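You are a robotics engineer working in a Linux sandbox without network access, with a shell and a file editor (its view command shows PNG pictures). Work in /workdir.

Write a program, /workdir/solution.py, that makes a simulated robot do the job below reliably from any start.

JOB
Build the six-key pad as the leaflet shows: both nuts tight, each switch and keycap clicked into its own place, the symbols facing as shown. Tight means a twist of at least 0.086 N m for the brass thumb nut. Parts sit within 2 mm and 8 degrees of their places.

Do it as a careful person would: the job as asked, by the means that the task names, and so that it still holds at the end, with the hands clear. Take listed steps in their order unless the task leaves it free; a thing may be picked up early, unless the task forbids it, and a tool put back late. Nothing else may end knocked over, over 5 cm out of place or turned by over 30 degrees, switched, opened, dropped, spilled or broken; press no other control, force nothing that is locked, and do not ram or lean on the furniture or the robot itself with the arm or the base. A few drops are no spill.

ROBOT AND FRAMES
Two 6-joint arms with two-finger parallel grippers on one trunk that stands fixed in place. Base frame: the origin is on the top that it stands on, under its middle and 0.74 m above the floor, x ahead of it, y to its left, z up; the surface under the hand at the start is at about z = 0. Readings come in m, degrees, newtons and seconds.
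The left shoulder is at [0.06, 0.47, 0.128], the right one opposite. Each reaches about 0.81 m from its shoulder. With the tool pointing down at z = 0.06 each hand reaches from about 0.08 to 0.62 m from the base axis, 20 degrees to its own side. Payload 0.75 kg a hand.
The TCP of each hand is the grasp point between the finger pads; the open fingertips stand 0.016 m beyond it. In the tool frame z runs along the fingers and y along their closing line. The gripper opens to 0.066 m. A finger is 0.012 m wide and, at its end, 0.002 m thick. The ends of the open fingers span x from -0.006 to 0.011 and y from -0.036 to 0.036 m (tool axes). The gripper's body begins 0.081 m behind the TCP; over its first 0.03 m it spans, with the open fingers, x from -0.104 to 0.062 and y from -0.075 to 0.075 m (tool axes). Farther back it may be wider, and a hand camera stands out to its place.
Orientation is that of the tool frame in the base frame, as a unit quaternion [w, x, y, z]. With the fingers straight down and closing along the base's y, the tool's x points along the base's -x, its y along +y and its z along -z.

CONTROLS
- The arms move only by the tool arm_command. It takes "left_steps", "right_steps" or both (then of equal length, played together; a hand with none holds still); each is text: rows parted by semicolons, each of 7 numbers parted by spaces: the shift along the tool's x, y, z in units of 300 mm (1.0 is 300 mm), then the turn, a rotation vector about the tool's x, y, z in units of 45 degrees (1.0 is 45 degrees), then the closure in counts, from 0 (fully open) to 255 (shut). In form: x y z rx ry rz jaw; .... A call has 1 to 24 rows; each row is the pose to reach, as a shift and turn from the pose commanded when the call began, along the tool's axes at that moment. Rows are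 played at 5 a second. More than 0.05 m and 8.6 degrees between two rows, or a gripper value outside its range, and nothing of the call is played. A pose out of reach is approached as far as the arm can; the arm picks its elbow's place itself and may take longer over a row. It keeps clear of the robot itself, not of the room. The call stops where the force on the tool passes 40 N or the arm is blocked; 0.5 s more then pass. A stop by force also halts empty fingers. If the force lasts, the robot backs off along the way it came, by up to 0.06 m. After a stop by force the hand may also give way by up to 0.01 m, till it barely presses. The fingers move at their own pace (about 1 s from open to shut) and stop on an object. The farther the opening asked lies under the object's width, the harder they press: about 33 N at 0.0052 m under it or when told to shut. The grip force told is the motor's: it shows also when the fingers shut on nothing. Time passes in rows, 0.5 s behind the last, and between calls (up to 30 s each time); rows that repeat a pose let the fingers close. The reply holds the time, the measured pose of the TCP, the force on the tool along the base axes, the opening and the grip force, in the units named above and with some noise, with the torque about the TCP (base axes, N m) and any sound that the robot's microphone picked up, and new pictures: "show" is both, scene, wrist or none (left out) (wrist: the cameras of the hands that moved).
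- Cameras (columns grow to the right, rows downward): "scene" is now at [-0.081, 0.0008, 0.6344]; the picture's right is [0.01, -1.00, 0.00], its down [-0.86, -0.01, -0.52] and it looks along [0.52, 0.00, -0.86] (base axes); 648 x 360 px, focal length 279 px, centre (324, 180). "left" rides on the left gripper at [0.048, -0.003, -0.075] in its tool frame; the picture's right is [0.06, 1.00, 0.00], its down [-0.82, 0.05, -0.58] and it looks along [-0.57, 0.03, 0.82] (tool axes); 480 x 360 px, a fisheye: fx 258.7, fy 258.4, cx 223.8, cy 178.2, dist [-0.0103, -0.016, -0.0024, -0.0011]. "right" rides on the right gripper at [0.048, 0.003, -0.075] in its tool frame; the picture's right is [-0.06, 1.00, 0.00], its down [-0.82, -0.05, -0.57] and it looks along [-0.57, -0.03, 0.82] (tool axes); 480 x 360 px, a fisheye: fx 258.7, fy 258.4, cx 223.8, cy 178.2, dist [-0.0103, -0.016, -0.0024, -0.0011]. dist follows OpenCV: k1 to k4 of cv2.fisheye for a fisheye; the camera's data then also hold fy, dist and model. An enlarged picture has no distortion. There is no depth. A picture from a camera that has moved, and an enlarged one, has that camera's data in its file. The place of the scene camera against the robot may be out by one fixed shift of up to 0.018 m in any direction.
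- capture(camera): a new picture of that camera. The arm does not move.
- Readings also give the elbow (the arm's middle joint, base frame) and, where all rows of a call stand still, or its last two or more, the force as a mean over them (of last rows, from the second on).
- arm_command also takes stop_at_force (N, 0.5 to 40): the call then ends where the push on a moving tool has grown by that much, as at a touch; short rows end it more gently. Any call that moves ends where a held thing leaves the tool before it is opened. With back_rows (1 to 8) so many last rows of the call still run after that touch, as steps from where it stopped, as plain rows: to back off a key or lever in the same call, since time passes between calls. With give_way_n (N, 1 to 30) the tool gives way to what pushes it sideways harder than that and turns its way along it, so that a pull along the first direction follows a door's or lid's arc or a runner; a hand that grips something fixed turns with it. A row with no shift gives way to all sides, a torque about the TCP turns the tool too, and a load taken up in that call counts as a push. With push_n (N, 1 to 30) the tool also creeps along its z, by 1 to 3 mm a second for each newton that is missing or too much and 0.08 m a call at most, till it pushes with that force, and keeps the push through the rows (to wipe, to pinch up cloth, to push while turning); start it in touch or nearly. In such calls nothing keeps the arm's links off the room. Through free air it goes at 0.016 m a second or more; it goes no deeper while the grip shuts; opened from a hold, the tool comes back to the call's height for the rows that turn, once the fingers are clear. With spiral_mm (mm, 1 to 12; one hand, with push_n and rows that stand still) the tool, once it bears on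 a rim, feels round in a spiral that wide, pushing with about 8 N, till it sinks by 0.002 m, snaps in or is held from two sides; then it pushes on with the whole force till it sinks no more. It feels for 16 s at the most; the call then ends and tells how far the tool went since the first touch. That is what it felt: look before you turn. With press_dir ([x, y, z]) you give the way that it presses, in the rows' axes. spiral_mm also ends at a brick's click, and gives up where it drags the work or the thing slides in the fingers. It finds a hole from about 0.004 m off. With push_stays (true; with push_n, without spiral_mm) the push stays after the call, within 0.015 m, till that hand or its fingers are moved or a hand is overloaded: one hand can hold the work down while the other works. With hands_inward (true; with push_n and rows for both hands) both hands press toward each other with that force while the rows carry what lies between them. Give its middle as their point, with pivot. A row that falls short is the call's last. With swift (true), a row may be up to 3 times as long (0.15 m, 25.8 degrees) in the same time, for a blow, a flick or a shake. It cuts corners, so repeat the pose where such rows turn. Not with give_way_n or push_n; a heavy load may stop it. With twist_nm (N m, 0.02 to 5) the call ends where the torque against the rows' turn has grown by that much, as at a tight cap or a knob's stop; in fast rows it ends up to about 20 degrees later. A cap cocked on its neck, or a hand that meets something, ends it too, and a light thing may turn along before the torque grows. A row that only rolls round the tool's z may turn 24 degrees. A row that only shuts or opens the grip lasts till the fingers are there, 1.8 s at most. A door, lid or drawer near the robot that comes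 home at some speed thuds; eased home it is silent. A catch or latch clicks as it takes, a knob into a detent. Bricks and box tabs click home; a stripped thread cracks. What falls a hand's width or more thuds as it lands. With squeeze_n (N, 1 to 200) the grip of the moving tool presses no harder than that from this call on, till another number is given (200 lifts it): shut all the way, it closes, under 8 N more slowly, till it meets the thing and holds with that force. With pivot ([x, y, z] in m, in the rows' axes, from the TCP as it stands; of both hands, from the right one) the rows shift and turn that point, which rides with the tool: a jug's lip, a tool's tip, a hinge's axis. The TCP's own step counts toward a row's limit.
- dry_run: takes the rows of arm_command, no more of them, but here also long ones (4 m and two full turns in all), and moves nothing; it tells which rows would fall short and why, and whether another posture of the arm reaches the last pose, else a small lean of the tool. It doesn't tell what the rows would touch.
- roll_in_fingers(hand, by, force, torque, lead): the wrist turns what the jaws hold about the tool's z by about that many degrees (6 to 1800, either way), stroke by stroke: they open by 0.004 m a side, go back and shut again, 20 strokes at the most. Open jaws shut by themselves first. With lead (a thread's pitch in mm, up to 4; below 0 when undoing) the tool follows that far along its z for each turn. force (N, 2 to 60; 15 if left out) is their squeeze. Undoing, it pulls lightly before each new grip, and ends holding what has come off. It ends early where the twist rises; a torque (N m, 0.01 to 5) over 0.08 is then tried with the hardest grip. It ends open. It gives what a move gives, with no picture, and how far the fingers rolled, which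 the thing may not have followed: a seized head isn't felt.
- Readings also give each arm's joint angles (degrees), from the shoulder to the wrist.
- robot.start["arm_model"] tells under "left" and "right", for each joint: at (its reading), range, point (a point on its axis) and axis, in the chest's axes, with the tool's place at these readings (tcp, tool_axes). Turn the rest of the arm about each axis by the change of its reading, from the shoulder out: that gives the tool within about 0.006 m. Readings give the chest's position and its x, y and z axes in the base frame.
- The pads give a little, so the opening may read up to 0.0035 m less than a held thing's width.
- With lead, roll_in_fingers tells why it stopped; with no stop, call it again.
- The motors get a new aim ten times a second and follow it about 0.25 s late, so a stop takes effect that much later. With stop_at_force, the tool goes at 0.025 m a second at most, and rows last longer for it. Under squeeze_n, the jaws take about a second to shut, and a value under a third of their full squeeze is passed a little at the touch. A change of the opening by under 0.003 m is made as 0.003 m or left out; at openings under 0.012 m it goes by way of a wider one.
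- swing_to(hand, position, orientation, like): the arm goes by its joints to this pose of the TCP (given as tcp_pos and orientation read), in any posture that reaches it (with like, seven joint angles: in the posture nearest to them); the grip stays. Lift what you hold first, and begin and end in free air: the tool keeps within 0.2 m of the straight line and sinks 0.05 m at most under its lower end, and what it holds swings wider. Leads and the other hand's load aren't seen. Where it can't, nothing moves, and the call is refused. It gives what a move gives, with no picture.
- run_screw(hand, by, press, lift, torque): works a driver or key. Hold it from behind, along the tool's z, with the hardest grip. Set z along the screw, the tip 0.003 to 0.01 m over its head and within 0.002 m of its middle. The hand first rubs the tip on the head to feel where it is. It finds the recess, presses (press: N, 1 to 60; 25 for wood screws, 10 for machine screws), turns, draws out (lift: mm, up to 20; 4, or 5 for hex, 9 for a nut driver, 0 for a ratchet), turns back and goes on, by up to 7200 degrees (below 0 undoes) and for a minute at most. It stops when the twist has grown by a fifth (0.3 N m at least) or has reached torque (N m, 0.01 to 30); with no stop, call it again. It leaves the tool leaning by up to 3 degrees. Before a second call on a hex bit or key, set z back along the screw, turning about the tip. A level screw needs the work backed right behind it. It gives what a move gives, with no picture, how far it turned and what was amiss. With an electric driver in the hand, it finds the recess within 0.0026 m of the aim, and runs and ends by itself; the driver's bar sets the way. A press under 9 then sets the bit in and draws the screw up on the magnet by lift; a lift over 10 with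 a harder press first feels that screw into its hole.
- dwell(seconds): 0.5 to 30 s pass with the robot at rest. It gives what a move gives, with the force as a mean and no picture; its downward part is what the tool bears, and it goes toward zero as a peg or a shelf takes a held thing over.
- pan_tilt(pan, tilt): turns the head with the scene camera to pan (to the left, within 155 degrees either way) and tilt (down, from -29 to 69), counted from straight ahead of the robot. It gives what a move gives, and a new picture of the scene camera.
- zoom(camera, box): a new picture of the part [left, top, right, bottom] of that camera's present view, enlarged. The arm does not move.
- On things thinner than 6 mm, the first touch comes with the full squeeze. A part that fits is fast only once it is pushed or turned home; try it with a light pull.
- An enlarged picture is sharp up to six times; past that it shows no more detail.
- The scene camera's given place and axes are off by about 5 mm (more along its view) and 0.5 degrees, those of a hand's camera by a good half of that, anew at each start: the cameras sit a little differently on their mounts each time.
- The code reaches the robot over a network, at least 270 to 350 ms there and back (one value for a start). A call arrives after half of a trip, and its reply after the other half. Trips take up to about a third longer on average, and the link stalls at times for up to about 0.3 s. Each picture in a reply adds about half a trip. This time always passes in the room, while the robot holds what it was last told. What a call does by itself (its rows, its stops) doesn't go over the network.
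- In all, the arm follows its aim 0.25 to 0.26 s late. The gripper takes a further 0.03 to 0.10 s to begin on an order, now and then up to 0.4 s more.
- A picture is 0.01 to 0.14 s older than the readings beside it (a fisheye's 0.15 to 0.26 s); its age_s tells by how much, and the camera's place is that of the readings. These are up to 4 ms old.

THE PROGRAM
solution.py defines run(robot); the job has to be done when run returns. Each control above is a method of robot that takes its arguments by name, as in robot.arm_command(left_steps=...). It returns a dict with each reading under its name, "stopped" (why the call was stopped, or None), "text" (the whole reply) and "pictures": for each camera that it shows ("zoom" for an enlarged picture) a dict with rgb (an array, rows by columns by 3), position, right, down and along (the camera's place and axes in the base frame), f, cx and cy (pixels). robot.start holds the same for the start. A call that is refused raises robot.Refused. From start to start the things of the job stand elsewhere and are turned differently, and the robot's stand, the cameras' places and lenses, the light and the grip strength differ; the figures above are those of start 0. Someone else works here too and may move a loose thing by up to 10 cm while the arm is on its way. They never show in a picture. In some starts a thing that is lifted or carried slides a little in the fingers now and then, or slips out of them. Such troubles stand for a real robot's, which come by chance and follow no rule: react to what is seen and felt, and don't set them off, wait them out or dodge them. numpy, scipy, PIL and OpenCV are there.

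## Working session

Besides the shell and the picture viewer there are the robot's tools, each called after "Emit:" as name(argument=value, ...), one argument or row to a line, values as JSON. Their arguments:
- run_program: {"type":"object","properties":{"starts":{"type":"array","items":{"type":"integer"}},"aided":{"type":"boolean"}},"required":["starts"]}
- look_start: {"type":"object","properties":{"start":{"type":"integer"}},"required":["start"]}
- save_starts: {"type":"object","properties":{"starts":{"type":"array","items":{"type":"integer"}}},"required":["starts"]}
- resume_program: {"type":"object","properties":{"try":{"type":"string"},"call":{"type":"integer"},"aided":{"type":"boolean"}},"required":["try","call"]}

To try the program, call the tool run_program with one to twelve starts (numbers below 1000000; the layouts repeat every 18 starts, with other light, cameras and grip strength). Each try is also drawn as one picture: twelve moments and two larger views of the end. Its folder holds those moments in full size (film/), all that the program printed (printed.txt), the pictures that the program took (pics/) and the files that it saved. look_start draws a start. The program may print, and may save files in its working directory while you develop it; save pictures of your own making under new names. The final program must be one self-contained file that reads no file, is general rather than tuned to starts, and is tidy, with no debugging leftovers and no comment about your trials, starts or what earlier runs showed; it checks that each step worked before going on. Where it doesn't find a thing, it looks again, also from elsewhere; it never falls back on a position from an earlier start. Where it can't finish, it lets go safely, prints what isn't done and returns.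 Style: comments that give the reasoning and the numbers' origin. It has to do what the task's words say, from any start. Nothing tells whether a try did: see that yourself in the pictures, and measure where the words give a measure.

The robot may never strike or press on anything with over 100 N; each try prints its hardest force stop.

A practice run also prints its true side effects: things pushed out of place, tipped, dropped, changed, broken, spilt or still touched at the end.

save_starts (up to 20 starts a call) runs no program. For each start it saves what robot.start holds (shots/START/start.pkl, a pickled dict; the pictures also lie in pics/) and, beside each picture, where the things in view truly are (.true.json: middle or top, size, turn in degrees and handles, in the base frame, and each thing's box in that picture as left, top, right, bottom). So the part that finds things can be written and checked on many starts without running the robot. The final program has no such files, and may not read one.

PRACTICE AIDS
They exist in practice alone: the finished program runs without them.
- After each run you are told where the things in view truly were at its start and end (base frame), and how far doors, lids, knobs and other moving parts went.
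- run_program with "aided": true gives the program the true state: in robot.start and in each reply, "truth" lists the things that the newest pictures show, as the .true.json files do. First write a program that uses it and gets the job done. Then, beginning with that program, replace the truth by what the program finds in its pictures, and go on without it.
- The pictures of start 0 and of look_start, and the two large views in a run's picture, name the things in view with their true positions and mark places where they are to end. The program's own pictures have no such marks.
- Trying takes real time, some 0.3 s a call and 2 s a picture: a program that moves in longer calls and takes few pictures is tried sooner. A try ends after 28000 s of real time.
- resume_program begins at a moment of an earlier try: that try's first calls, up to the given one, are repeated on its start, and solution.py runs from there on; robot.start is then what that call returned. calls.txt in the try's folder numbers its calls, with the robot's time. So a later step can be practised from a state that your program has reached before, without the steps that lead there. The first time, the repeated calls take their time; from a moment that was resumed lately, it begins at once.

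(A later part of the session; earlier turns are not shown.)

```bash
cd /workdir && cat solution.py | head -40 && ls runs | tail -5 && cat dev/e12.py && cat dev/backs.py
```

```text
import sys
sys.path.insert(0,'/workdir/dev')
def run(robot):
    import trial,e12
    trial.main(robot,e12.body,limit=4600,most=20)
057_start249
057_start250
057_start251
057_start252
057_start253
"""whole job, then unscrew both nuts to measure what they held"""
import trial
from trial import *
from e10 import truly
from e11 import read
def back(R,job,nut):
    room=job.room; nut.mounted=False; nut.pose=room.base.pose@nut.seat; rows=[]
    cost,hand,tool=min(((min(99,strain(h,nut.pose@tool,24,nut))+min(50,strain(h,nut.pose@tool@turn('z',-70),18,nut)),h,tool) for h in job.hands for yaw in range(0,360,15)
                        for tool in [turn('z',yaw)@shift(0,0,nut.tips+MM)@DOWN]),key=lambda c:c[0])
    job.go(hand,nut.pose@tool@shift(z=-.02),24)
    pad=sight_seated(hand,nut); nut.pose=pose(pad[:3,:3],nut.pose[:3,3])
    hand.glide(nut.pose@tool@shift(z=-2*MM),5*MM); hand.settle(nut.pose@tool,.5*MM,.8*MM)
    y0=truly(R,hand,nut); s0=hand.spin
    hand.roll(6)
    for _ in range(3): hand.roll(-2); read(R,hand,nut,y0,s0,'f',rows)
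    nut.squeeze=200; close_on(hand,nut,inverse(tool),nut.width); hand.press(hand.pose,6,12,12)
    try:
        for i in range(24): hand.roll(-3,may_stop=True); read(R,hand,nut,y0,s0,'b',rows)
    finally: pickle.dump((cost,3,rows),open('curve_%s.pkl'%nut.name[:1],'wb'))
    let_go(hand,24); hand.lift(.03); nut.mounted=True
def body(R):
    k_job.run(R); job=S['job']
    R.capture(camera='scene'); pickle.dump(S.get('now'),open('truth_built.pkl','wb'))
    for nut in job.room.parts[2:4]:
        if nut.mounted:
            try: back(R,job,nut)
            except Trouble as t: print('test failed',t); job.free_hands(); nut.mounted=True
    job.park()
import pickle,glob,sys,numpy as np
for f in sorted(glob.glob('/workdir/runs/%s_start*/curve_*.pkl'%sys.argv[1])):
    _,_,rows=pickle.load(open(f,'rb')); free=-np.mean([r[3] for r in rows if r[0]=='f'])
    b=[(r[8],-r[3]) for r in rows if r[0]=='b' and r[8] is not None]; b=np.array([y for x,y in zip(b,b[1:]) if y[0]-x[0]>=2]).reshape(-1,2)
    k=b[b[:,0]<35]; p=np.polyfit(k[:,0],k[:,1],1) if len(k)>3 else [0,0]
    print(f[-15:-12],f[-5],'free %.2f peak %.2f slope %.4f at0 %.3f n %d last'%(free,max(-r[3] for r in rows),*p,len(k)),b[-3:].tolist())
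```

Emit:
run_program(
  starts=[260,261,262,263,264,265,266,267,268,269,270,271],
  aided=true,
)

```text
start 260: the program ran to its end; ended at 2551 s after 1724 calls; force stops 0; side effects: none; picture: runs/058_start260/film.png
truly, at the start (base frame, m): keypad base middle [0.19, 0.08, 0.016], turned 20.0 degrees; keypad circuit board middle [0.358, 0.193, 0.016], turned -92.0 degrees; switch plate middle [0.316, -0.209, 0.003], turned -90.0 degrees; brass thumb nut middle [0.15, 0.294, 0.006], turned -166.0 degrees; brass thumb nut middle [0.147, -0.245, 0.006], turned -153.0 degrees; red key switch middle [0.31, -0.055, 0.008], turned 111.0 degrees; yellow key switch middle [0.16, 0.232, 0.008], turned 141.0 degrees; blue key switch middle [0.459, 0.29, 0.008], turned 165.0 degrees; brown key switch middle [0.271, -0.058, 0.008], turned 21.0 degrees; green key switch middle [0.438, 0.193, 0.008], turned 109.0 degrees; purple key switch middle [0.159, -0.018, 0.008], turned -170.0 degrees; white keycap middle [0.164, -0.121, 0.006], turned -19.0 degrees; teal keycap middle [0.258, -0.204, 0.006], turned -64.0 degrees; grey keycap middle [0.136, -0.058, 0.006], turned 83.0 degrees; orange keycap middle [0.423, -0.023, 0.006], turned 54.0 degrees; black keycap middle [0.265, -0.128, 0.006], turned -125.0 degrees
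truly, at the end (base frame, m): keypad base middle [0.188, 0.083, 0.016], turned 20.0 degrees; keypad circuit board middle [0.185, 0.092, 0.021], turned 20.0 degrees; switch plate middle [0.188, 0.084, 0.023], turned 20.0 degrees; brass thumb nut middle [0.259, 0.109, 0.032], turned 71.0 degrees; brass thumb nut middle [0.118, 0.057, 0.032], turned 83.0 degrees; red key switch middle [0.143, 0.067, 0.027], turned 20.0 degrees; yellow key switch middle [0.161, 0.074, 0.027], turned 20.0 degrees; blue key switch middle [0.179, 0.08, 0.027], turned 20.0 degrees; brown key switch middle [0.197, 0.087, 0.027], turned 20.0 degrees; green key switch middle [0.215, 0.094, 0.027], turned -160.0 degrees; purple key switch middle [0.232, 0.1, 0.027], turned 20.0 degrees; white keycap middle [0.143, 0.067, 0.037], turned 20.0 degrees; teal keycap middle [0.161, 0.074, 0.037], turned 20.0 degrees; grey keycap middle [0.179, 0.08, 0.037], turned 20.0 degrees; orange keycap middle [0.197, 0.087, 0.037], turned 21.0 degrees; black keycap middle [0.215, 0.094, 0.037], turned 20.0 degrees
2406s The pad is built.
sim 2550 s, real 2691 s, cpu 232 s, calls 1723

start 261: the program ran to its end; ended at 2508 s after 1670 calls; force stops 0; side effects: none; picture: runs/058_start261/film.png
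truly, at the start (base frame, m): keypad base middle [0.273, 0.075, 0.016], turned -90.0 degrees; keypad circuit board middle [0.332, 0.358, 0.016], turned -84.0 degrees; switch plate middle [0.378, -0.169, 0.017], turned -90.0 degrees; brass thumb nut middle [0.173, 0.361, 0.006], turned -132.0 degrees; brass thumb nut middle [0.234, -0.163, 0.006], turned 49.0 degrees; red key switch middle [0.133, 0.119, 0.008], turned 160.0 degrees; yellow key switch middle [0.175, 0.151, 0.008], turned 61.0 degrees; blue key switch middle [0.423, 0.143, 0.008], turned 112.0 degrees; brown key switch middle [0.141, 0.198, 0.008], turned 156.0 degrees; green key switch middle [0.346, 0.171, 0.008], turned 172.0 degrees; purple key switch middle [0.097, 0.202, 0.008], turned 115.0 degrees; white keycap middle [0.193, -0.125, 0.006], turned 93.0 degrees; teal keycap middle [0.376, 0.032, 0.006], turned 149.0 degrees; grey keycap middle [0.163, -0.251, 0.006], turned 140.0 degrees; orange keycap middle [0.439, 0.043, 0.006], turned -175.0 degrees; black keycap middle [0.189, -0.074, 0.006], turned 109.0 degrees
truly, at the end (base frame, m): keypad base middle [0.272, 0.075, 0.016], turned -90.0 degrees; keypad circuit board middle [0.281, 0.075, 0.021], turned -90.0 degrees; switch plate middle [0.272, 0.075, 0.023], turned -90.0 degrees; brass thumb nut middle [0.272, 0.15, 0.032], turned 65.0 degrees; brass thumb nut middle [0.273, 0.0, 0.032], turned -117.0 degrees; red key switch middle [0.272, 0.123, 0.027], turned 90.0 degrees; yellow key switch middle [0.272, 0.104, 0.027], turned 90.0 degrees; blue key switch middle [0.272, 0.085, 0.027], turned -90.0 degrees; brown key switch middle [0.272, 0.066, 0.027], turned 90.0 degrees; green key switch middle [0.272, 0.047, 0.027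], turned 90.0 degrees; purple key switch middle [0.272, 0.028, 0.027], turned 90.0 degrees; white keycap middle [0.272, 0.123, 0.037], turned -89.0 degrees; teal keycap middle [0.272, 0.104, 0.037], turned -90.0 degrees; grey keycap middle [0.272, 0.085, 0.037], turned -90.0 degrees; orange keycap middle [0.272, 0.066, 0.037], turned -179.0 degrees; black keycap middle [0.272, 0.047, 0.037], turned 91.0 degrees
2353s The pad is built.
sim 2507 s, real 2676 s, cpu 207 s, calls 1669

start 262: the program ran to its end; ended at 2744 s after 2001 calls; force stops 1, the hardest at 51 N; side effects: none; picture: runs/058_start262/film.png
truly, at the start (base frame, m): keypad base middle [0.308, 0.095, 0.016], turned -90.0 degrees; keypad circuit board middle [0.367, 0.305, 0.016], turned -90.0 degrees; switch plate middle [0.402, -0.097, 0.003], turned -85.0 degrees; brass thumb nut middle [0.384, 0.106, 0.006], turned 49.0 degrees; brass thumb nut middle [0.419, 0.19, 0.006], turned -56.0 degrees; red key switch middle [0.119, 0.34, 0.008], turned 75.0 degrees; yellow key switch middle [0.305, 0.261, 0.008], turned -94.0 degrees; blue key switch middle [0.224, 0.023, 0.008], turned -158.0 degrees; brown key switch middle [0.101, 0.073, 0.008], turned 113.0 degrees; green key switch middle [0.039, 0.155, 0.008], turned -86.0 degrees; purple key switch middle [0.179, 0.414, 0.008], turned 82.0 degrees; white keycap middle [0.322, -0.048, 0.006], turned 170.0 degrees; teal keycap middle [0.269, -0.132, 0.006], turned 174.0 degrees; grey keycap middle [0.361, -0.284, 0.006], turned -32.0 degrees; orange keycap middle [0.042, -0.145, 0.006], turned 21.0 degrees; black keycap middle [0.178, -0.117, 0.006], turned -114.0 degrees
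truly, at the end (base frame, m): keypad base middle [0.304, 0.097, 0.016], turned -91.0 degrees; keypad circuit board middle [0.313, 0.098, 0.021], turned -91.0 degrees; switch plate middle [0.304, 0.098, 0.023], turned -91.0 degrees; brass thumb nut middle [0.303, 0.022, 0.032], turned -117.0 degrees; brass thumb nut middle [0.306, 0.172, 0.032], turned 152.0 degrees; red key switch middle [0.305, 0.146, 0.027], turned 89.0 degrees; yellow key switch middle [0.304, 0.127, 0.027], turned 89.0 degrees; blue key switch middle [0.304, 0.107, 0.027], turned 89.0 degrees; brown key switch middle [0.304, 0.088, 0.027], turned 89.0 degrees; green key switch middle [0.303, 0.069, 0.027], turned 89.0 degrees; purple key switch middle [0.303, 0.05, 0.027], turned 89.0 degrees; white keycap middle [0.305, 0.146, 0.037], turned -91.0 degrees; teal keycap middle [0.304, 0.127, 0.037], turned -91.0 degrees; grey keycap middle [0.304, 0.107, 0.037], turned -91.0 degrees; orange keycap middle [0.304, 0.088, 0.037], turned -1.0 degrees; black keycap middle [0.303, 0.069, 0.037], turned -91.0 degrees
1070s The yellow switch: neither hand can get at it.
1090s The yellow switch: neither hand can get at it.
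1116s The yellow switch: neither hand can get at it.
1160s The yellow switch: neither hand can get at it.
1186s The yellow switch: neither hand can get at it.
2415s The black keycap: stopped in row 3 (right hand): the force on the tool passed its limit at 51 N (the readings are from after the stop); the commanded 
2614s The pad is built.
sim 2743 s, real 2886 s, cpu 261 s, calls 2000

start 263: the program ran to its end; ended at 2677 s after 1906 calls; force stops 0; side effects: none; picture: runs/058_start263/film.png
truly, at the start (base frame, m): keypad base middle [0.295, 0.007, 0.016], turned -113.0 degrees; keypad circuit board middle [0.352, 0.29, 0.014], turned -97.0 degrees; switch plate middle [0.428, -0.2, 0.003], turned -102.0 degrees; brass thumb nut middle [0.428, -0.03, 0.006], turned 93.0 degrees; brass thumb nut middle [0.141, 0.179, 0.006], turned 35.0 degrees; red key switch middle [0.185, 0.335, 0.008], turned -174.0 degrees; yellow key switch middle [0.337, 0.166, 0.008], turned 180.0 degrees; blue key switch middle [0.124, 0.267, 0.008], turned -176.0 degrees; brown key switch middle [0.025, 0.252, 0.008], turned 135.0 degrees; green key switch middle [0.416, 0.119, 0.008], turned -100.0 degrees; purple key switch middle [0.154, 0.102, 0.008], turned -33.0 degrees; white keycap middle [0.184, -0.268, 0.006], turned 67.0 degrees; teal keycap middle [0.248, -0.272, 0.006], turned 32.0 degrees; grey keycap middle [0.165, -0.21, 0.006], turned -41.0 degrees; orange keycap middle [0.182, 0.026, 0.006], turned -13.0 degrees; black keycap middle [0.182, -0.123, 0.006], turned 119.0 degrees
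truly, at the end (base frame, m): keypad base middle [0.29, 0.012, 0.016], turned -110.0 degrees; keypad circuit board middle [0.299, 0.009, 0.021], turned -110.0 degrees; switch plate middle [0.29, 0.013, 0.023], turned -110.0 degrees; brass thumb nut middle [0.316, 0.083, 0.032], turned -2.0 degrees; brass thumb nut middle [0.265, -0.059, 0.032], turned -91.0 degrees; red key switch middle [0.307, 0.057, 0.027], turned 70.0 degrees; yellow key switch middle [0.3, 0.039, 0.027], turned 70.0 degrees; blue key switch middle [0.294, 0.021, 0.027], turned 70.0 degrees; brown key switch middle [0.287, 0.004, 0.027], turned 70.0 degrees; green key switch middle [0.281, -0.014, 0.027], turned -110.0 degrees; purple key switch middle [0.274, -0.032, 0.027], turned 70.0 degrees; white keycap middle [0.307, 0.057, 0.037], turned -110.0 degrees; teal keycap middle [0.3, 0.039, 0.037], turned -110.0 degrees; grey keycap middle [0.294, 0.021, 0.037], turned -110.0 degrees; orange keycap middle [0.287, 0.004, 0.037], turned -20.0 degrees; black keycap middle [0.281, -0.014, 0.037], turned 70.0 degrees
2528s The pad is built.
sim 2677 s, real 2794 s, cpu 238 s, calls 1905

start 264: the program ran to its end; ended at 2898 s after 1994 calls; force stops 0; side effects: none; picture: runs/058_start264/film.png
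truly, at the start (base frame, m): keypad base middle [0.177, 0.006, 0.016], turned -175.0 degrees; keypad circuit board middle [0.366, 0.277, 0.016], turned -76.0 degrees; switch plate middle [0.36, -0.222, 0.017], turned -89.0 degrees; brass thumb nut middle [0.307, -0.022, 0.006], turned 119.0 degrees; brass thumb nut middle [0.147, 0.151, 0.006], turned 54.0 degrees; red key switch middle [0.133, 0.364, 0.008], turned -118.0 degrees; yellow key switch middle [0.119, 0.311, 0.008], turned 156.0 degrees; blue key switch middle [0.389, 0.091, 0.008], turned 24.0 degrees; brown key switch middle [0.23, 0.136, 0.008], turned 80.0 degrees; green key switch middle [0.152, 0.114, 0.008], turned 96.0 degrees; purple key switch middle [0.348, 0.13, 0.008], turned -68.0 degrees; white keycap middle [0.368, -0.085, 0.006], turned 38.0 degrees; teal keycap middle [0.201, -0.217, 0.006], turned -85.0 degrees; grey keycap middle [0.427, -0.066, 0.006], turned 117.0 degrees; orange keycap middle [0.144, -0.212, 0.006], turned -60.0 degrees; black keycap middle [0.162, -0.15, 0.006], turned -17.0 degrees
truly, at the end (base frame, m): keypad base middle [0.177, 0.007, 0.016], turned -177.0 degrees; keypad circuit board middle [0.177, -0.001, 0.021], turned -177.0 degrees; switch plate middle [0.177, 0.007, 0.023], turned -177.0 degrees; brass thumb nut middle [0.251, 0.011, 0.032], turned -24.0 degrees; brass thumb nut middle [0.102, 0.004, 0.032], turned -159.0 degrees; red key switch middle [0.225, 0.009, 0.027], turned -177.0 degrees; yellow key switch middle [0.206, 0.008, 0.027], turned -177.0 degrees; blue key switch middle [0.187, 0.008, 0.027], turned -177.0 degrees; brown key switch middle [0.168, 0.007, 0.027], turned -177.0 degrees; green key switch middle [0.149, 0.006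, 0.027], turned -87.0 degrees; purple key switch middle [0.13, 0.005, 0.027], turned -177.0 degrees; white keycap middle [0.225, 0.009, 0.037], turned -177.0 degrees; teal keycap middle [0.206, 0.008, 0.037], turned -177.0 degrees; grey keycap middle [0.187, 0.008, 0.037], turned -177.0 degrees; orange keycap middle [0.168, 0.007, 0.037], turned -87.0 degrees; black keycap middle [0.149, 0.006, 0.037], turned -177.0 degrees
199s The circuit board: stopped in row 4 (left hand): the held thing left the tool; the commanded pose is now the measured one.
2757s The pad is built.
sim 2897 s, real 3182 s, cpu 240 s, calls 1993

start 265: the program ran to its end; ended at 2438 s after 1643 calls; force stops 0; side effects: none; picture: runs/058_start265/film.png
truly, at the start (base frame, m): keypad base middle [0.183, 0.006, 0.016], turned -120.0 degrees; keypad circuit board middle [0.335, 0.252, 0.016], turned -91.0 degrees; switch plate middle [0.308, -0.205, 0.017], turned -90.0 degrees; brass thumb nut middle [0.392, 0.152, 0.006], turned -130.0 degrees; brass thumb nut middle [0.048, 0.184, 0.006], turned -178.0 degrees; red key switch middle [0.379, 0.019, 0.008], turned -49.0 degrees; yellow key switch middle [0.303, 0.392, 0.008], turned 6.0 degrees; blue key switch middle [0.231, -0.126, 0.008], turned 50.0 degrees; brown key switch middle [0.361, 0.096, 0.008], turned 150.0 degrees; green key switch middle [0.264, 0.15, 0.008], turned -101.0 degrees; purple key switch middle [0.024, 0.221, 0.008], turned 154.0 degrees; white keycap middle [0.416, -0.191, 0.006], turned 74.0 degrees; teal keycap middle [0.196, -0.294, 0.006], turned 46.0 degrees; grey keycap middle [0.068, 0.094, 0.006], turned -164.0 degrees; orange keycap middle [0.141, -0.162, 0.006],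 turned -54.0 degrees; black keycap middle [0.324, -0.035, 0.006], turned 67.0 degrees
truly, at the end (base frame, m): keypad base middle [0.183, 0.007, 0.016], turned -120.0 degrees; keypad circuit board middle [0.191, 0.002, 0.021], turned -120.0 degrees; switch plate middle [0.183, 0.007, 0.023], turned -120.0 degrees; brass thumb nut middle [0.22, 0.072, 0.032], turned 79.0 degrees; brass thumb nut middle [0.146, -0.058, 0.032], turned 78.0 degrees; red key switch middle [0.207, 0.049, 0.027], turned -120.0 degrees; yellow key switch middle [0.197, 0.032, 0.027], turned 60.0 degrees; blue key switch middle [0.188, 0.016, 0.027], turned -120.0 degrees; brown key switch middle [0.178, -0.001, 0.027], turned -120.0 degrees; green key switch middle [0.169, -0.018, 0.027], turned 60.0 degrees; purple key switch middle [0.16, -0.034, 0.027], turned 60.0 degrees; white keycap middle [0.207, 0.049, 0.037], turned -120.0 degrees; teal keycap middle [0.197, 0.032, 0.037], turned -120.0 degrees; grey keycap middle [0.188, 0.016, 0.037], turned -120.0 degrees; orange keycap middle [0.178, -0.001, 0.037], turned -30.0 degrees; black keycap middle [0.169, -0.018, 0.037], turned 60.0 degrees
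2281s The pad is built.
sim 2438 s, real 2658 s, cpu 228 s, calls 1642

start 266: the program ran to its end; ended at 2564 s after 1737 calls; force stops 0; side effects: none; picture: runs/058_start266/film.png
truly, at the start (base frame, m): keypad base middle [0.28, -0.069, 0.016], turned 4.0 degrees; keypad circuit board middle [0.362, 0.144, 0.016], turned -95.0 degrees; switch plate middle [0.39, -0.278, 0.013], turned -102.0 degrees; brass thumb nut middle [0.41, -0.086, 0.006], turned 136.0 degrees; brass thumb nut middle [0.199, -0.162, 0.006], turned 96.0 degrees; red key switch middle [0.113, 0.166, 0.008], turned -47.0 degrees; yellow key switch middle [0.199, 0.271, 0.008], turned 149.0 degrees; blue key switch middle [0.11, 0.079, 0.008], turned -88.0 degrees; brown key switch middle [0.11, 0.016, 0.008], turned -169.0 degrees; green key switch middle [0.465, 0.297, 0.008], turned -88.0 degrees; purple key switch middle [0.251, 0.088, 0.008], turned -7.0 degrees; white keycap middle [0.119, -0.242, 0.006], turned 161.0 degrees; teal keycap middle [0.166, 0.006, 0.006], turned 81.0 degrees; grey keycap middle [0.422, 0.063, 0.006], turned -16.0 degrees; orange keycap middle [0.277, -0.383, 0.006], turned 79.0 degrees; black keycap middle [0.269, -0.306, 0.006], turned -56.0 degrees
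truly, at the end (base frame, m): keypad base middle [0.277, -0.074, 0.016], turned 4.0 degrees; keypad circuit board middle [0.275, -0.065, 0.021], turned 4.0 degrees; switch plate middle [0.276, -0.074, 0.023], turned 4.0 degrees; brass thumb nut middle [0.351, -0.068, 0.032], turned 23.0 degrees; brass thumb nut middle [0.202, -0.079, 0.032], turned -68.0 degrees; red key switch middle [0.229, -0.078, 0.027], turned 4.0 degrees; yellow key switch middle [0.248, -0.076, 0.027], turned 4.0 degrees; blue key switch middle [0.267, -0.075, 0.027], turned 4.0 degrees; brown key switch middle [0.286, -0.073, 0.027], turned -176.0 degrees; green key switch middle [0.305, -0.072, 0.027], turned 4.0 degrees; purple key switch middle [0.324, -0.071, 0.027], turned 4.0 degrees; white keycap middle [0.229, -0.078, 0.037], turned 4.0 degrees; teal keycap middle [0.248, -0.076, 0.037], turned 4.0 degrees; grey keycap middle [0.267, -0.075, 0.037], turned 4.0 degrees; orange keycap middle [0.286, -0.073, 0.037], turned 94.0 degrees; black keycap middle [0.305, -0.072, 0.037], turned -176.0 degrees
2417s The pad is built.
sim 2563 s, real 2706 s, cpu 212 s, calls 1736

start 267: the program ran to its end; ended at 2574 s after 1742 calls; force stops 0; side effects: none; picture: runs/058_start267/film.png
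truly, at the start (base frame, m): keypad base middle [0.265, 0.011, 0.016], turned -88.0 degrees; keypad circuit board middle [0.36, 0.226, 0.016], turned -91.0 degrees; switch plate middle [0.348, -0.218, 0.017], turned -89.0 degrees; brass thumb nut middle [0.435, -0.025, 0.006], turned 0.0 degrees; brass thumb nut middle [0.355, -0.023, 0.006], turned 155.0 degrees; red key switch middle [0.169, 0.346, 0.008], turned -101.0 degrees; yellow key switch middle [0.19, 0.146, 0.008], turned -99.0 degrees; blue key switch middle [0.341, 0.387, 0.008], turned 75.0 degrees; brown key switch middle [0.179, -0.024, 0.008], turned 49.0 degrees; green key switch middle [0.371, 0.08, 0.008], turned 54.0 degrees; purple key switch middle [0.416, 0.201, 0.008], turned -38.0 degrees; white keycap middle [0.225, -0.154, 0.006], turned 2.0 degrees; teal keycap middle [0.17, -0.273, 0.006], turned -116.0 degrees; grey keycap middle [0.207, -0.227, 0.006], turned -130.0 degrees; orange keycap middle [0.388, -0.095, 0.006], turned -50.0 degrees; black keycap middle [0.132, 0.075, 0.006], turned 134.0 degrees
truly, at the end (base frame, m): keypad base middle [0.264, 0.011, 0.016], turned -88.0 degrees; keypad circuit board middle [0.272, 0.011, 0.021], turned -88.0 degrees; switch plate middle [0.264, 0.011, 0.023], turned -88.0 degrees; brass thumb nut middle [0.266, -0.064, 0.032], turned -116.0 degrees; brass thumb nut middle [0.261, 0.086, 0.032], turned 20.0 degrees; red key switch middle [0.262, 0.059, 0.027], turned 92.0 degrees; yellow key switch middle [0.263, 0.04, 0.027], turned 92.0 degrees; blue key switch middle [0.263, 0.021, 0.027], turned 92.0 degrees; brown key switch middle [0.264, 0.002, 0.027], turned -88.0 degrees; green key switch middle [0.265, -0.018, 0.027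], turned 92.0 degrees; purple key switch middle [0.265, -0.037, 0.027], turned 92.0 degrees; white keycap middle [0.262, 0.059, 0.037], turned -88.0 degrees; teal keycap middle [0.263, 0.04, 0.037], turned -88.0 degrees; grey keycap middle [0.263, 0.021, 0.037], turned -88.0 degrees; orange keycap middle [0.264, 0.002, 0.037], turned 2.0 degrees; black keycap middle [0.265, -0.018, 0.037], turned 92.0 degrees
2415s The pad is built.
sim 2573 s, real 2728 s, cpu 223 s, calls 1741

start 268: the program ran to its end; ended at 2755 s after 1789 calls; force stops 0; side effects: none; picture: runs/058_start268/film.png
truly, at the start (base frame, m): keypad base middle [0.298, -0.034, 0.016], turned -93.0 degrees; keypad circuit board middle [0.368, 0.225, 0.016], turned -85.0 degrees; switch plate middle [0.308, -0.288, 0.003], turned -84.0 degrees; brass thumb nut middle [0.398, -0.104, 0.006], turned -26.0 degrees; brass thumb nut middle [0.167, 0.054, 0.006], turned 82.0 degrees; red key switch middle [0.104, -0.06, 0.008], turned -46.0 degrees; yellow key switch middle [0.38, 0.021, 0.008], turned -125.0 degrees; blue key switch middle [0.125, 0.257, 0.008], turned 45.0 degrees; brown key switch middle [0.417, 0.097, 0.008], turned -48.0 degrees; green key switch middle [0.452, 0.153, 0.008], turned -54.0 degrees; purple key switch middle [0.376, -0.063, 0.008], turned -149.0 degrees; white keycap middle [0.197, -0.267, 0.006], turned -106.0 degrees; teal keycap middle [0.223, -0.053, 0.006], turned -124.0 degrees; grey keycap middle [0.24, -0.211, 0.006], turned -27.0 degrees; orange keycap middle [0.428, -0.009, 0.006], turned -72.0 degrees; black keycap middle [0.435, -0.113, 0.006], turned 88.0 degrees
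truly, at the end (base frame, m): keypad base middle [0.295, -0.037, 0.016], turned -93.0 degrees; keypad circuit board middle [0.304, -0.037, 0.021], turned -93.0 degrees; switch plate middle [0.295, -0.036, 0.023], turned -93.0 degrees; brass thumb nut middle [0.298, 0.038, 0.032], turned -163.0 degrees; brass thumb nut middle [0.291, -0.112, 0.032], turned -74.0 degrees; red key switch middle [0.298, 0.011, 0.027], turned -93.0 degrees; yellow key switch middle [0.297, -0.008, 0.027], turned -93.0 degrees; blue key switch middle [0.296, -0.027, 0.027], turned 87.0 degrees; brown key switch middle [0.295, -0.046, 0.027], turned -93.0 degrees; green key switch middle [0.294, -0.065, 0.027], turned 87.0 degrees; purple key switch middle [0.293, -0.084, 0.027], turned -93.0 degrees; white keycap middle [0.298, 0.011, 0.037], turned -93.0 degrees; teal keycap middle [0.297, -0.008, 0.037], turned -93.0 degrees; grey keycap middle [0.296, -0.027, 0.037], turned -93.0 degrees; orange keycap middle [0.295, -0.046, 0.037], turned -3.0 degrees; black keycap middle [0.294, -0.065, 0.037], turned 87.0 degrees
1516s The brown switch: it is not where it was last seen.
2332s The orange keycap: it is not home.
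2591s The pad is built.
sim 2755 s, real 2932 s, cpu 227 s, calls 1788

start 269: the program ran to its end; ended at 2349 s after 1656 calls; force stops 0; side effects: none; picture: runs/058_start269/film.png
truly, at the start (base frame, m): keypad base middle [0.294, -0.076, 0.016], turned -83.0 degrees; keypad circuit board middle [0.367, 0.155, 0.016], turned -90.0 degrees; switch plate middle [0.376, -0.325, 0.017], turned -96.0 degrees; brass thumb nut middle [0.209, -0.096, 0.006], turned 59.0 degrees; brass thumb nut middle [0.152, -0.271, 0.006], turned 170.0 degrees; red key switch middle [0.438, -0.03, 0.008], turned -152.0 degrees; yellow key switch middle [0.426, 0.242, 0.008], turned -19.0 degrees; blue key switch middle [0.457, 0.17, 0.008], turned 165.0 degrees; brown key switch middle [0.421, 0.068, 0.008], turned 169.0 degrees; green key switch middle [0.308, 0.063, 0.008], turned 35.0 degrees; purple key switch middle [0.416, -0.08, 0.008], turned -10.0 degrees; white keycap middle [0.194, -0.139, 0.006], turned 54.0 degrees; teal keycap middle [0.17, -0.202, 0.006], turned -18.0 degrees; grey keycap middle [0.214, -0.219, 0.006], turned -28.0 degrees; orange keycap middle [0.381, -0.001, 0.006], turned 67.0 degrees; black keycap middle [0.447, -0.339, 0.006], turned -39.0 degrees
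truly, at the end (base frame, m): keypad base middle [0.293, -0.078, 0.016], turned -83.0 degrees; keypad circuit board middle [0.302, -0.077, 0.021], turned -83.0 degrees; switch plate middle [0.293, -0.078, 0.023], turned -83.0 degrees; brass thumb nut middle [0.302, -0.153, 0.032], turned -110.0 degrees; brass thumb nut middle [0.284, -0.004, 0.032], turned 25.0 degrees; red key switch middle [0.288, -0.03, 0.027], turned -83.0 degrees; yellow key switch middle [0.29, -0.049, 0.027], turned 97.0 degrees; blue key switch middle [0.292, -0.068, 0.027], turned 97.0 degrees; brown key switch middle [0.294, -0.087, 0.027], turned -83.0 degrees; green key switch middle [0.296, -0.106, 0.027], turned 97.0 degrees; purple key switch middle [0.299, -0.125, 0.027], turned 97.0 degrees; white keycap middle [0.288, -0.03, 0.037], turned -83.0 degrees; teal keycap middle [0.29, -0.049, 0.037], turned -83.0 degrees; grey keycap middle [0.292, -0.068, 0.037], turned -83.0 degrees; orange keycap middle [0.294, -0.087, 0.037], turned 97.0 degrees; black keycap middle [0.296, -0.106, 0.037], turned 97.0 degrees
2204s The pad is built.
sim 2348 s, real 2512 s, cpu 183 s, calls 1655

start 270: the program ran to its end; ended at 2600 s after 1818 calls; force stops 0; side effects: none; picture: runs/058_start270/film.png
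truly, at the start (base frame, m): keypad base middle [0.255, 0.117, 0.016], turned -2.0 degrees; keypad circuit board middle [0.367, 0.305, 0.016], turned -90.0 degrees; switch plate middle [0.341, -0.168, 0.017], turned -98.0 degrees; brass thumb nut middle [0.205, -0.152, 0.006], turned -167.0 degrees; brass thumb nut middle [0.115, 0.179, 0.006], turned -179.0 degrees; red key switch middle [0.386, 0.179, 0.008], turned -36.0 degrees; yellow key switch middle [0.187, 0.365, 0.008], turned -5.0 degrees; blue key switch middle [0.472, 0.347, 0.008], turned -100.0 degrees; brown key switch middle [0.275, -0.035, 0.008], turned 92.0 degrees; green key switch middle [0.24, 0.401, 0.008], turned -135.0 degrees; purple key switch middle [-0.005, 0.238, 0.008], turned 104.0 degrees; white keycap middle [0.186, -0.079, 0.006], turned 136.0 degrees; teal keycap middle [0.405, 0.011, 0.006], turned -164.0 degrees; grey keycap middle [0.414, -0.266, 0.006], turned 2.0 degrees; orange keycap middle [0.419, 0.049, 0.006], turned -13.0 degrees; black keycap middle [0.402, -0.055, 0.006], turned -96.0 degrees
truly, at the end (base frame, m): keypad base middle [0.254, 0.12, 0.016], turned -1.0 degrees; keypad circuit board middle [0.253, 0.129, 0.021], turned -1.0 degrees; switch plate middle [0.253, 0.12, 0.023], turned -1.0 degrees; brass thumb nut middle [0.329, 0.118, 0.032], turned 61.0 degrees; brass thumb nut middle [0.179, 0.121, 0.032], turned 62.0 degrees; red key switch middle [0.206, 0.121, 0.027], turned 179.0 degrees; yellow key switch middle [0.225, 0.121, 0.027], turned 179.0 degrees; blue key switch middle [0.244, 0.12, 0.027], turned 89.0 degrees; brown key switch middle [0.263, 0.12, 0.027], turned 179.0 degrees; green key switch middle [0.282, 0.12, 0.027], turned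 179.0 degrees; purple key switch middle [0.301, 0.119, 0.027], turned 179.0 degrees; white keycap middle [0.206, 0.121, 0.037], turned -1.0 degrees; teal keycap middle [0.225, 0.121, 0.037], turned -1.0 degrees; grey keycap middle [0.244, 0.12, 0.037], turned -1.0 degrees; orange keycap middle [0.263, 0.12, 0.037], turned -1.0 degrees; black keycap middle [0.282, 0.12, 0.037], turned -1.0 degrees
2452s The pad is built.
sim 2600 s, real 2696 s, cpu 209 s, calls 1817

start 271: the program ran to its end; ended at 2604 s after 1832 calls; force stops 0; side effects: none; picture: runs/058_start271/film.png
truly, at the start (base frame, m): keypad base middle [0.311, 0.003, 0.016], turned -94.0 degrees; keypad circuit board middle [0.383, 0.235, 0.016], turned -97.0 degrees; switch plate middle [0.358, -0.255, 0.017], turned -90.0 degrees; brass thumb nut middle [0.112, -0.05, 0.006], turned -175.0 degrees; brass thumb nut middle [0.175, -0.257, 0.006], turned 85.0 degrees; red key switch middle [0.397, 0.003, 0.008], turned -158.0 degrees; yellow key switch middle [0.126, 0.226, 0.008], turned -118.0 degrees; blue key switch middle [0.127, 0.34, 0.008], turned 106.0 degrees; brown key switch middle [0.083, 0.28, 0.008], turned -15.0 degrees; green key switch middle [0.164, 0.153, 0.008], turned -76.0 degrees; purple key switch middle [0.204, -0.137, 0.008], turned 96.0 degrees; white keycap middle [0.186, 0.02, 0.006], turned -123.0 degrees; teal keycap middle [0.268, -0.28, 0.006], turned 120.0 degrees; grey keycap middle [0.388, -0.083, 0.006], turned -154.0 degrees; orange keycap middle [0.4, -0.123, 0.006], turned 174.0 degrees; black keycap middle [0.28, -0.208, 0.006], turned -99.0 degrees
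truly, at the end (base frame, m): keypad base middle [0.311, 0.002, 0.016], turned -93.0 degrees; keypad circuit board middle [0.32, 0.002, 0.021], turned -93.0 degrees; switch plate middle [0.311, 0.002, 0.023], turned -93.0 degrees; brass thumb nut middle [0.315, 0.076, 0.032], turned 59.0 degrees; brass thumb nut middle [0.307, -0.073, 0.032], turned -76.0 degrees; red key switch middle [0.314, 0.05, 0.027], turned -94.0 degrees; yellow key switch middle [0.313, 0.031, 0.027], turned 87.0 degrees; blue key switch middle [0.312, 0.012, 0.027], turned -3.0 degrees; brown key switch middle [0.311, -0.007, 0.027], turned -94.0 degrees; green key switch middle [0.309, -0.026, 0.027], turned -93.0 degrees; purple key switch middle [0.308, -0.045, 0.027], turned -93.0 degrees; white keycap middle [0.314, 0.05, 0.037], turned -93.0 degrees; teal keycap middle [0.313, 0.031, 0.037], turned -94.0 degrees; grey keycap middle [0.312, 0.012, 0.037], turned -93.0 degrees; orange keycap middle [0.311, -0.007, 0.037], turned 176.0 degrees; black keycap middle [0.309, -0.026, 0.037], turned -93.0 degrees
2463s The pad is built.
sim 2604 s, real 2692 s, cpu 212 s, calls 1831
```

```bash
cd /workdir && python dev/backs.py 058; grep -h WRING runs/058_*/trace.txt | head -80; grep -il crack runs/058_*/trace.txt
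```

```text
260 l free 0.03 peak 0.14 slope -0.0030 at0 0.130 n 10 last [[62.0, 0.03], [65.0, 0.02], [68.0, -0.0]]
260 r free 0.02 peak 0.14 slope -0.0023 at0 0.143 n 10 last [[68.0, 0.04], [71.0, 0.01], [75.0, -0.0]]
261 l free 0.04 peak 0.22 slope -0.0033 at0 0.176 n 10 last [[39.0, 0.07], [41.0, 0.09], [44.0, 0.03]]
261 r free 0.02 peak 0.22 slope -0.0051 at0 0.214 n 11 last [[55.0, 0.06], [58.0, -0.0], [61.0, 0.02]]
262 l free 0.06 peak 0.19 slope -0.0035 at0 0.145 n 10 last [[66.0, -0.0], [69.0, -0.0], [72.0, 0.1]]
262 r free 0.01 peak 0.22 slope -0.0052 at0 0.180 n 11 last [[58.0, -0.0], [61.0, -0.01], [64.0, 0.06]]
263 l free 0.02 peak 0.17 slope -0.0035 at0 0.169 n 11 last [[48.0, 0.04], [51.0, 0.09], [54.0, 0.07]]
263 r free -0.01 peak 0.22 slope -0.0041 at0 0.192 n 9 last [[73.0, 0.03], [76.0, 0.06], [79.0, 0.01]]
264 l free 0.02 peak 0.22 slope -0.0034 at0 0.180 n 11 last [[47.0, 0.06], [49.0, 0.02], [52.0, 0.02]]
264 r free 0.01 peak 0.17 slope -0.0039 at0 0.158 n 11 last [[65.0, 0.02], [68.0, -0.0], [71.0, 0.04]]
265 l free 0.03 peak 0.25 slope -0.0069 at0 0.268 n 10 last [[66.0, 0.04], [69.0, 0.05], [72.0, 0.05]]
265 r free 0.03 peak 0.23 slope -0.0041 at0 0.196 n 9 last [[69.0, 0.06], [72.0, 0.06], [75.0, 0.03]]
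266 l free -0.00 peak 0.23 slope -0.0044 at0 0.224 n 11 last [[61.0, 0.07], [64.0, 0.05], [67.0, 0.04]]
266 r free -0.01 peak 0.22 slope -0.0056 at0 0.228 n 10 last [[68.0, 0.1], [72.0, 0.06], [75.0, 0.06]]
267 l free 0.02 peak 0.19 slope -0.0042 at0 0.175 n 10 last [[66.0, 0.11], [69.0, 0.03], [72.0, 0.05]]
267 r free 0.01 peak 0.20 slope -0.0045 at0 0.199 n 10 last [[72.0, 0.06], [76.0, 0.03], [79.0, 0.03]]
268 l free -0.00 peak 0.19 slope -0.0036 at0 0.153 n 11 last [[58.0, 0.05], [61.0, -0.0], [65.0, 0.01]]
268 r free 0.01 peak 0.22 slope -0.0024 at0 0.183 n 10 last [[58.0, 0.03], [61.0, 0.07], [64.0, 0.09]]
269 l free 0.02 peak 0.20 slope -0.0054 at0 0.203 n 11 last [[56.0, 0.1], [59.0, 0.09], [61.0, 0.07]]
269 r free 0.02 peak 0.19 slope -0.0059 at0 0.180 n 11 last [[65.0, 0.06], [68.0, -0.0], [71.0, -0.02]]
270 l free -0.02 peak 0.30 slope -0.0047 at0 0.233 n 9 last [[70.0, 0.04], [73.0, 0.05], [76.0, 0.05]]
270 r free 0.02 peak 0.21 slope -0.0018 at0 0.169 n 11 last [[31.0, 0.09], [33.0, 0.15], [37.0, 0.07]]
271 l free 0.03 peak 0.22 slope -0.0041 at0 0.180 n 10 last [[73.0, 0.06], [76.0, 0.02], [79.0, 0.04]]
271 r free -0.00 peak 0.25 slope -0.0053 at0 0.227 n 11 last [[55.0, 0.06], [59.0, 0.02], [62.0, 0.01]]
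[ 465  726.3]   WRING 0.2 turned 10 F[-0.9, 4.1, 13.3] Tz0.26 gap16.3
[ 633 1005.0]   WRING 0.23 turned 11 F[-1.4, 1.1, 10.8] Tz0.23 gap16.6
[ 482  728.5]   WRING 0.21 turned 22 F[0.5, 0.5, 8.9] Tz0.26 gap15.9
[ 640  997.4]   WRING 0.22 turned 23 F[1.0, 1.9, 12.3] Tz0.26 gap15.9
[ 417  617.5]   WRING 0.2 turned 16 F[1.5, -0.5, 13.0] Tz0.20 gap15.8
[ 592  889.0]   WRING 0.2 turned 7 F[-2.8, 3.3, 11.9] Tz0.23 gap16.5
[ 492  732.1]   WRING 0.25 turned 55 F[2.5, -2.3, 6.5] Tz0.32 gap16.0
[ 696 1039.7]   WRING 0.22 turned 22 F[-1.2, 4.4, 8.8] Tz0.24 gap16.0
[ 541  820.0]   WRING 0.21 turned 22 F[0.3, 3.5, 8.9] Tz0.25 gap15.9
[ 907 1349.5]   WRING 0.21 turned 34 F[0.1, -1.6, 8.6] Tz0.23 gap15.9
[ 423  673.3]   WRING 0.21 turned 25 F[0.2, -0.2, 8.9] Tz0.28 gap15.8
[ 594  953.8]   WRING 0.21 turned 16 F[0.0, 3.1, 10.2] Tz0.21 gap15.8
[ 446  699.4]   WRING 0.22 turned 34 F[0.4, 3.0, 8.2] Tz0.25 gap16.0
[ 628  996.3]   WRING 0.22 turned 25 F[1.9, 1.8, 11.1] Tz0.25 gap16.0
[ 504  773.2]   WRING 0.25 turned 46 F[3.1, -3.9, 9.0] Tz0.30 gap15.8
[ 680 1063.6]   WRING 0.2 turned 10 F[1.8, 1.9, 12.8] Tz0.22 gap16.5
[ 403  689.0]   WRING 0.21 turned 49 F[2.8, -1.1, 8.4] Tz0.31 gap16.0
[ 598 1007.6]   WRING 0.18 turned 60 F[1.0, 7.1, 6.8] Tz-0.08 gap16.0
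[ 620 1033.3]   WRING 0.2 turned 35 F[-1.0, 0.6, 7.9] Tz0.20 gap16.6
[ 407  613.2]   WRING 0.19 turned 58 F[0.7, 2.0, 5.0] Tz0.25 gap15.8
[ 429  637.4]   WRING 0.23 turned 22 F[0.7, 2.2, 9.9] Tz0.28 gap16.0
[ 600  910.3]   WRING 0.2 turned 19 F[1.7, 2.6, 10.2] Tz0.24 gap16.0
[ 435  671.4]   WRING 0.2 turned 40 F[1.1, -2.8, 8.8] Tz0.28 gap15.8
[ 642 1018.2]   WRING 0.2 turned 19 F[0.2, -0.6, 7.8] Tz0.21 gap15.8
[ 477  709.2]   WRING 0.22 turned 22 F[2.7, -3.4, 12.7] Tz0.25 gap16.0
[ 668  997.4]   WRING 0.22 turned 28 F[0.4, 2.5, 8.8] Tz0.28 gap16.0
```

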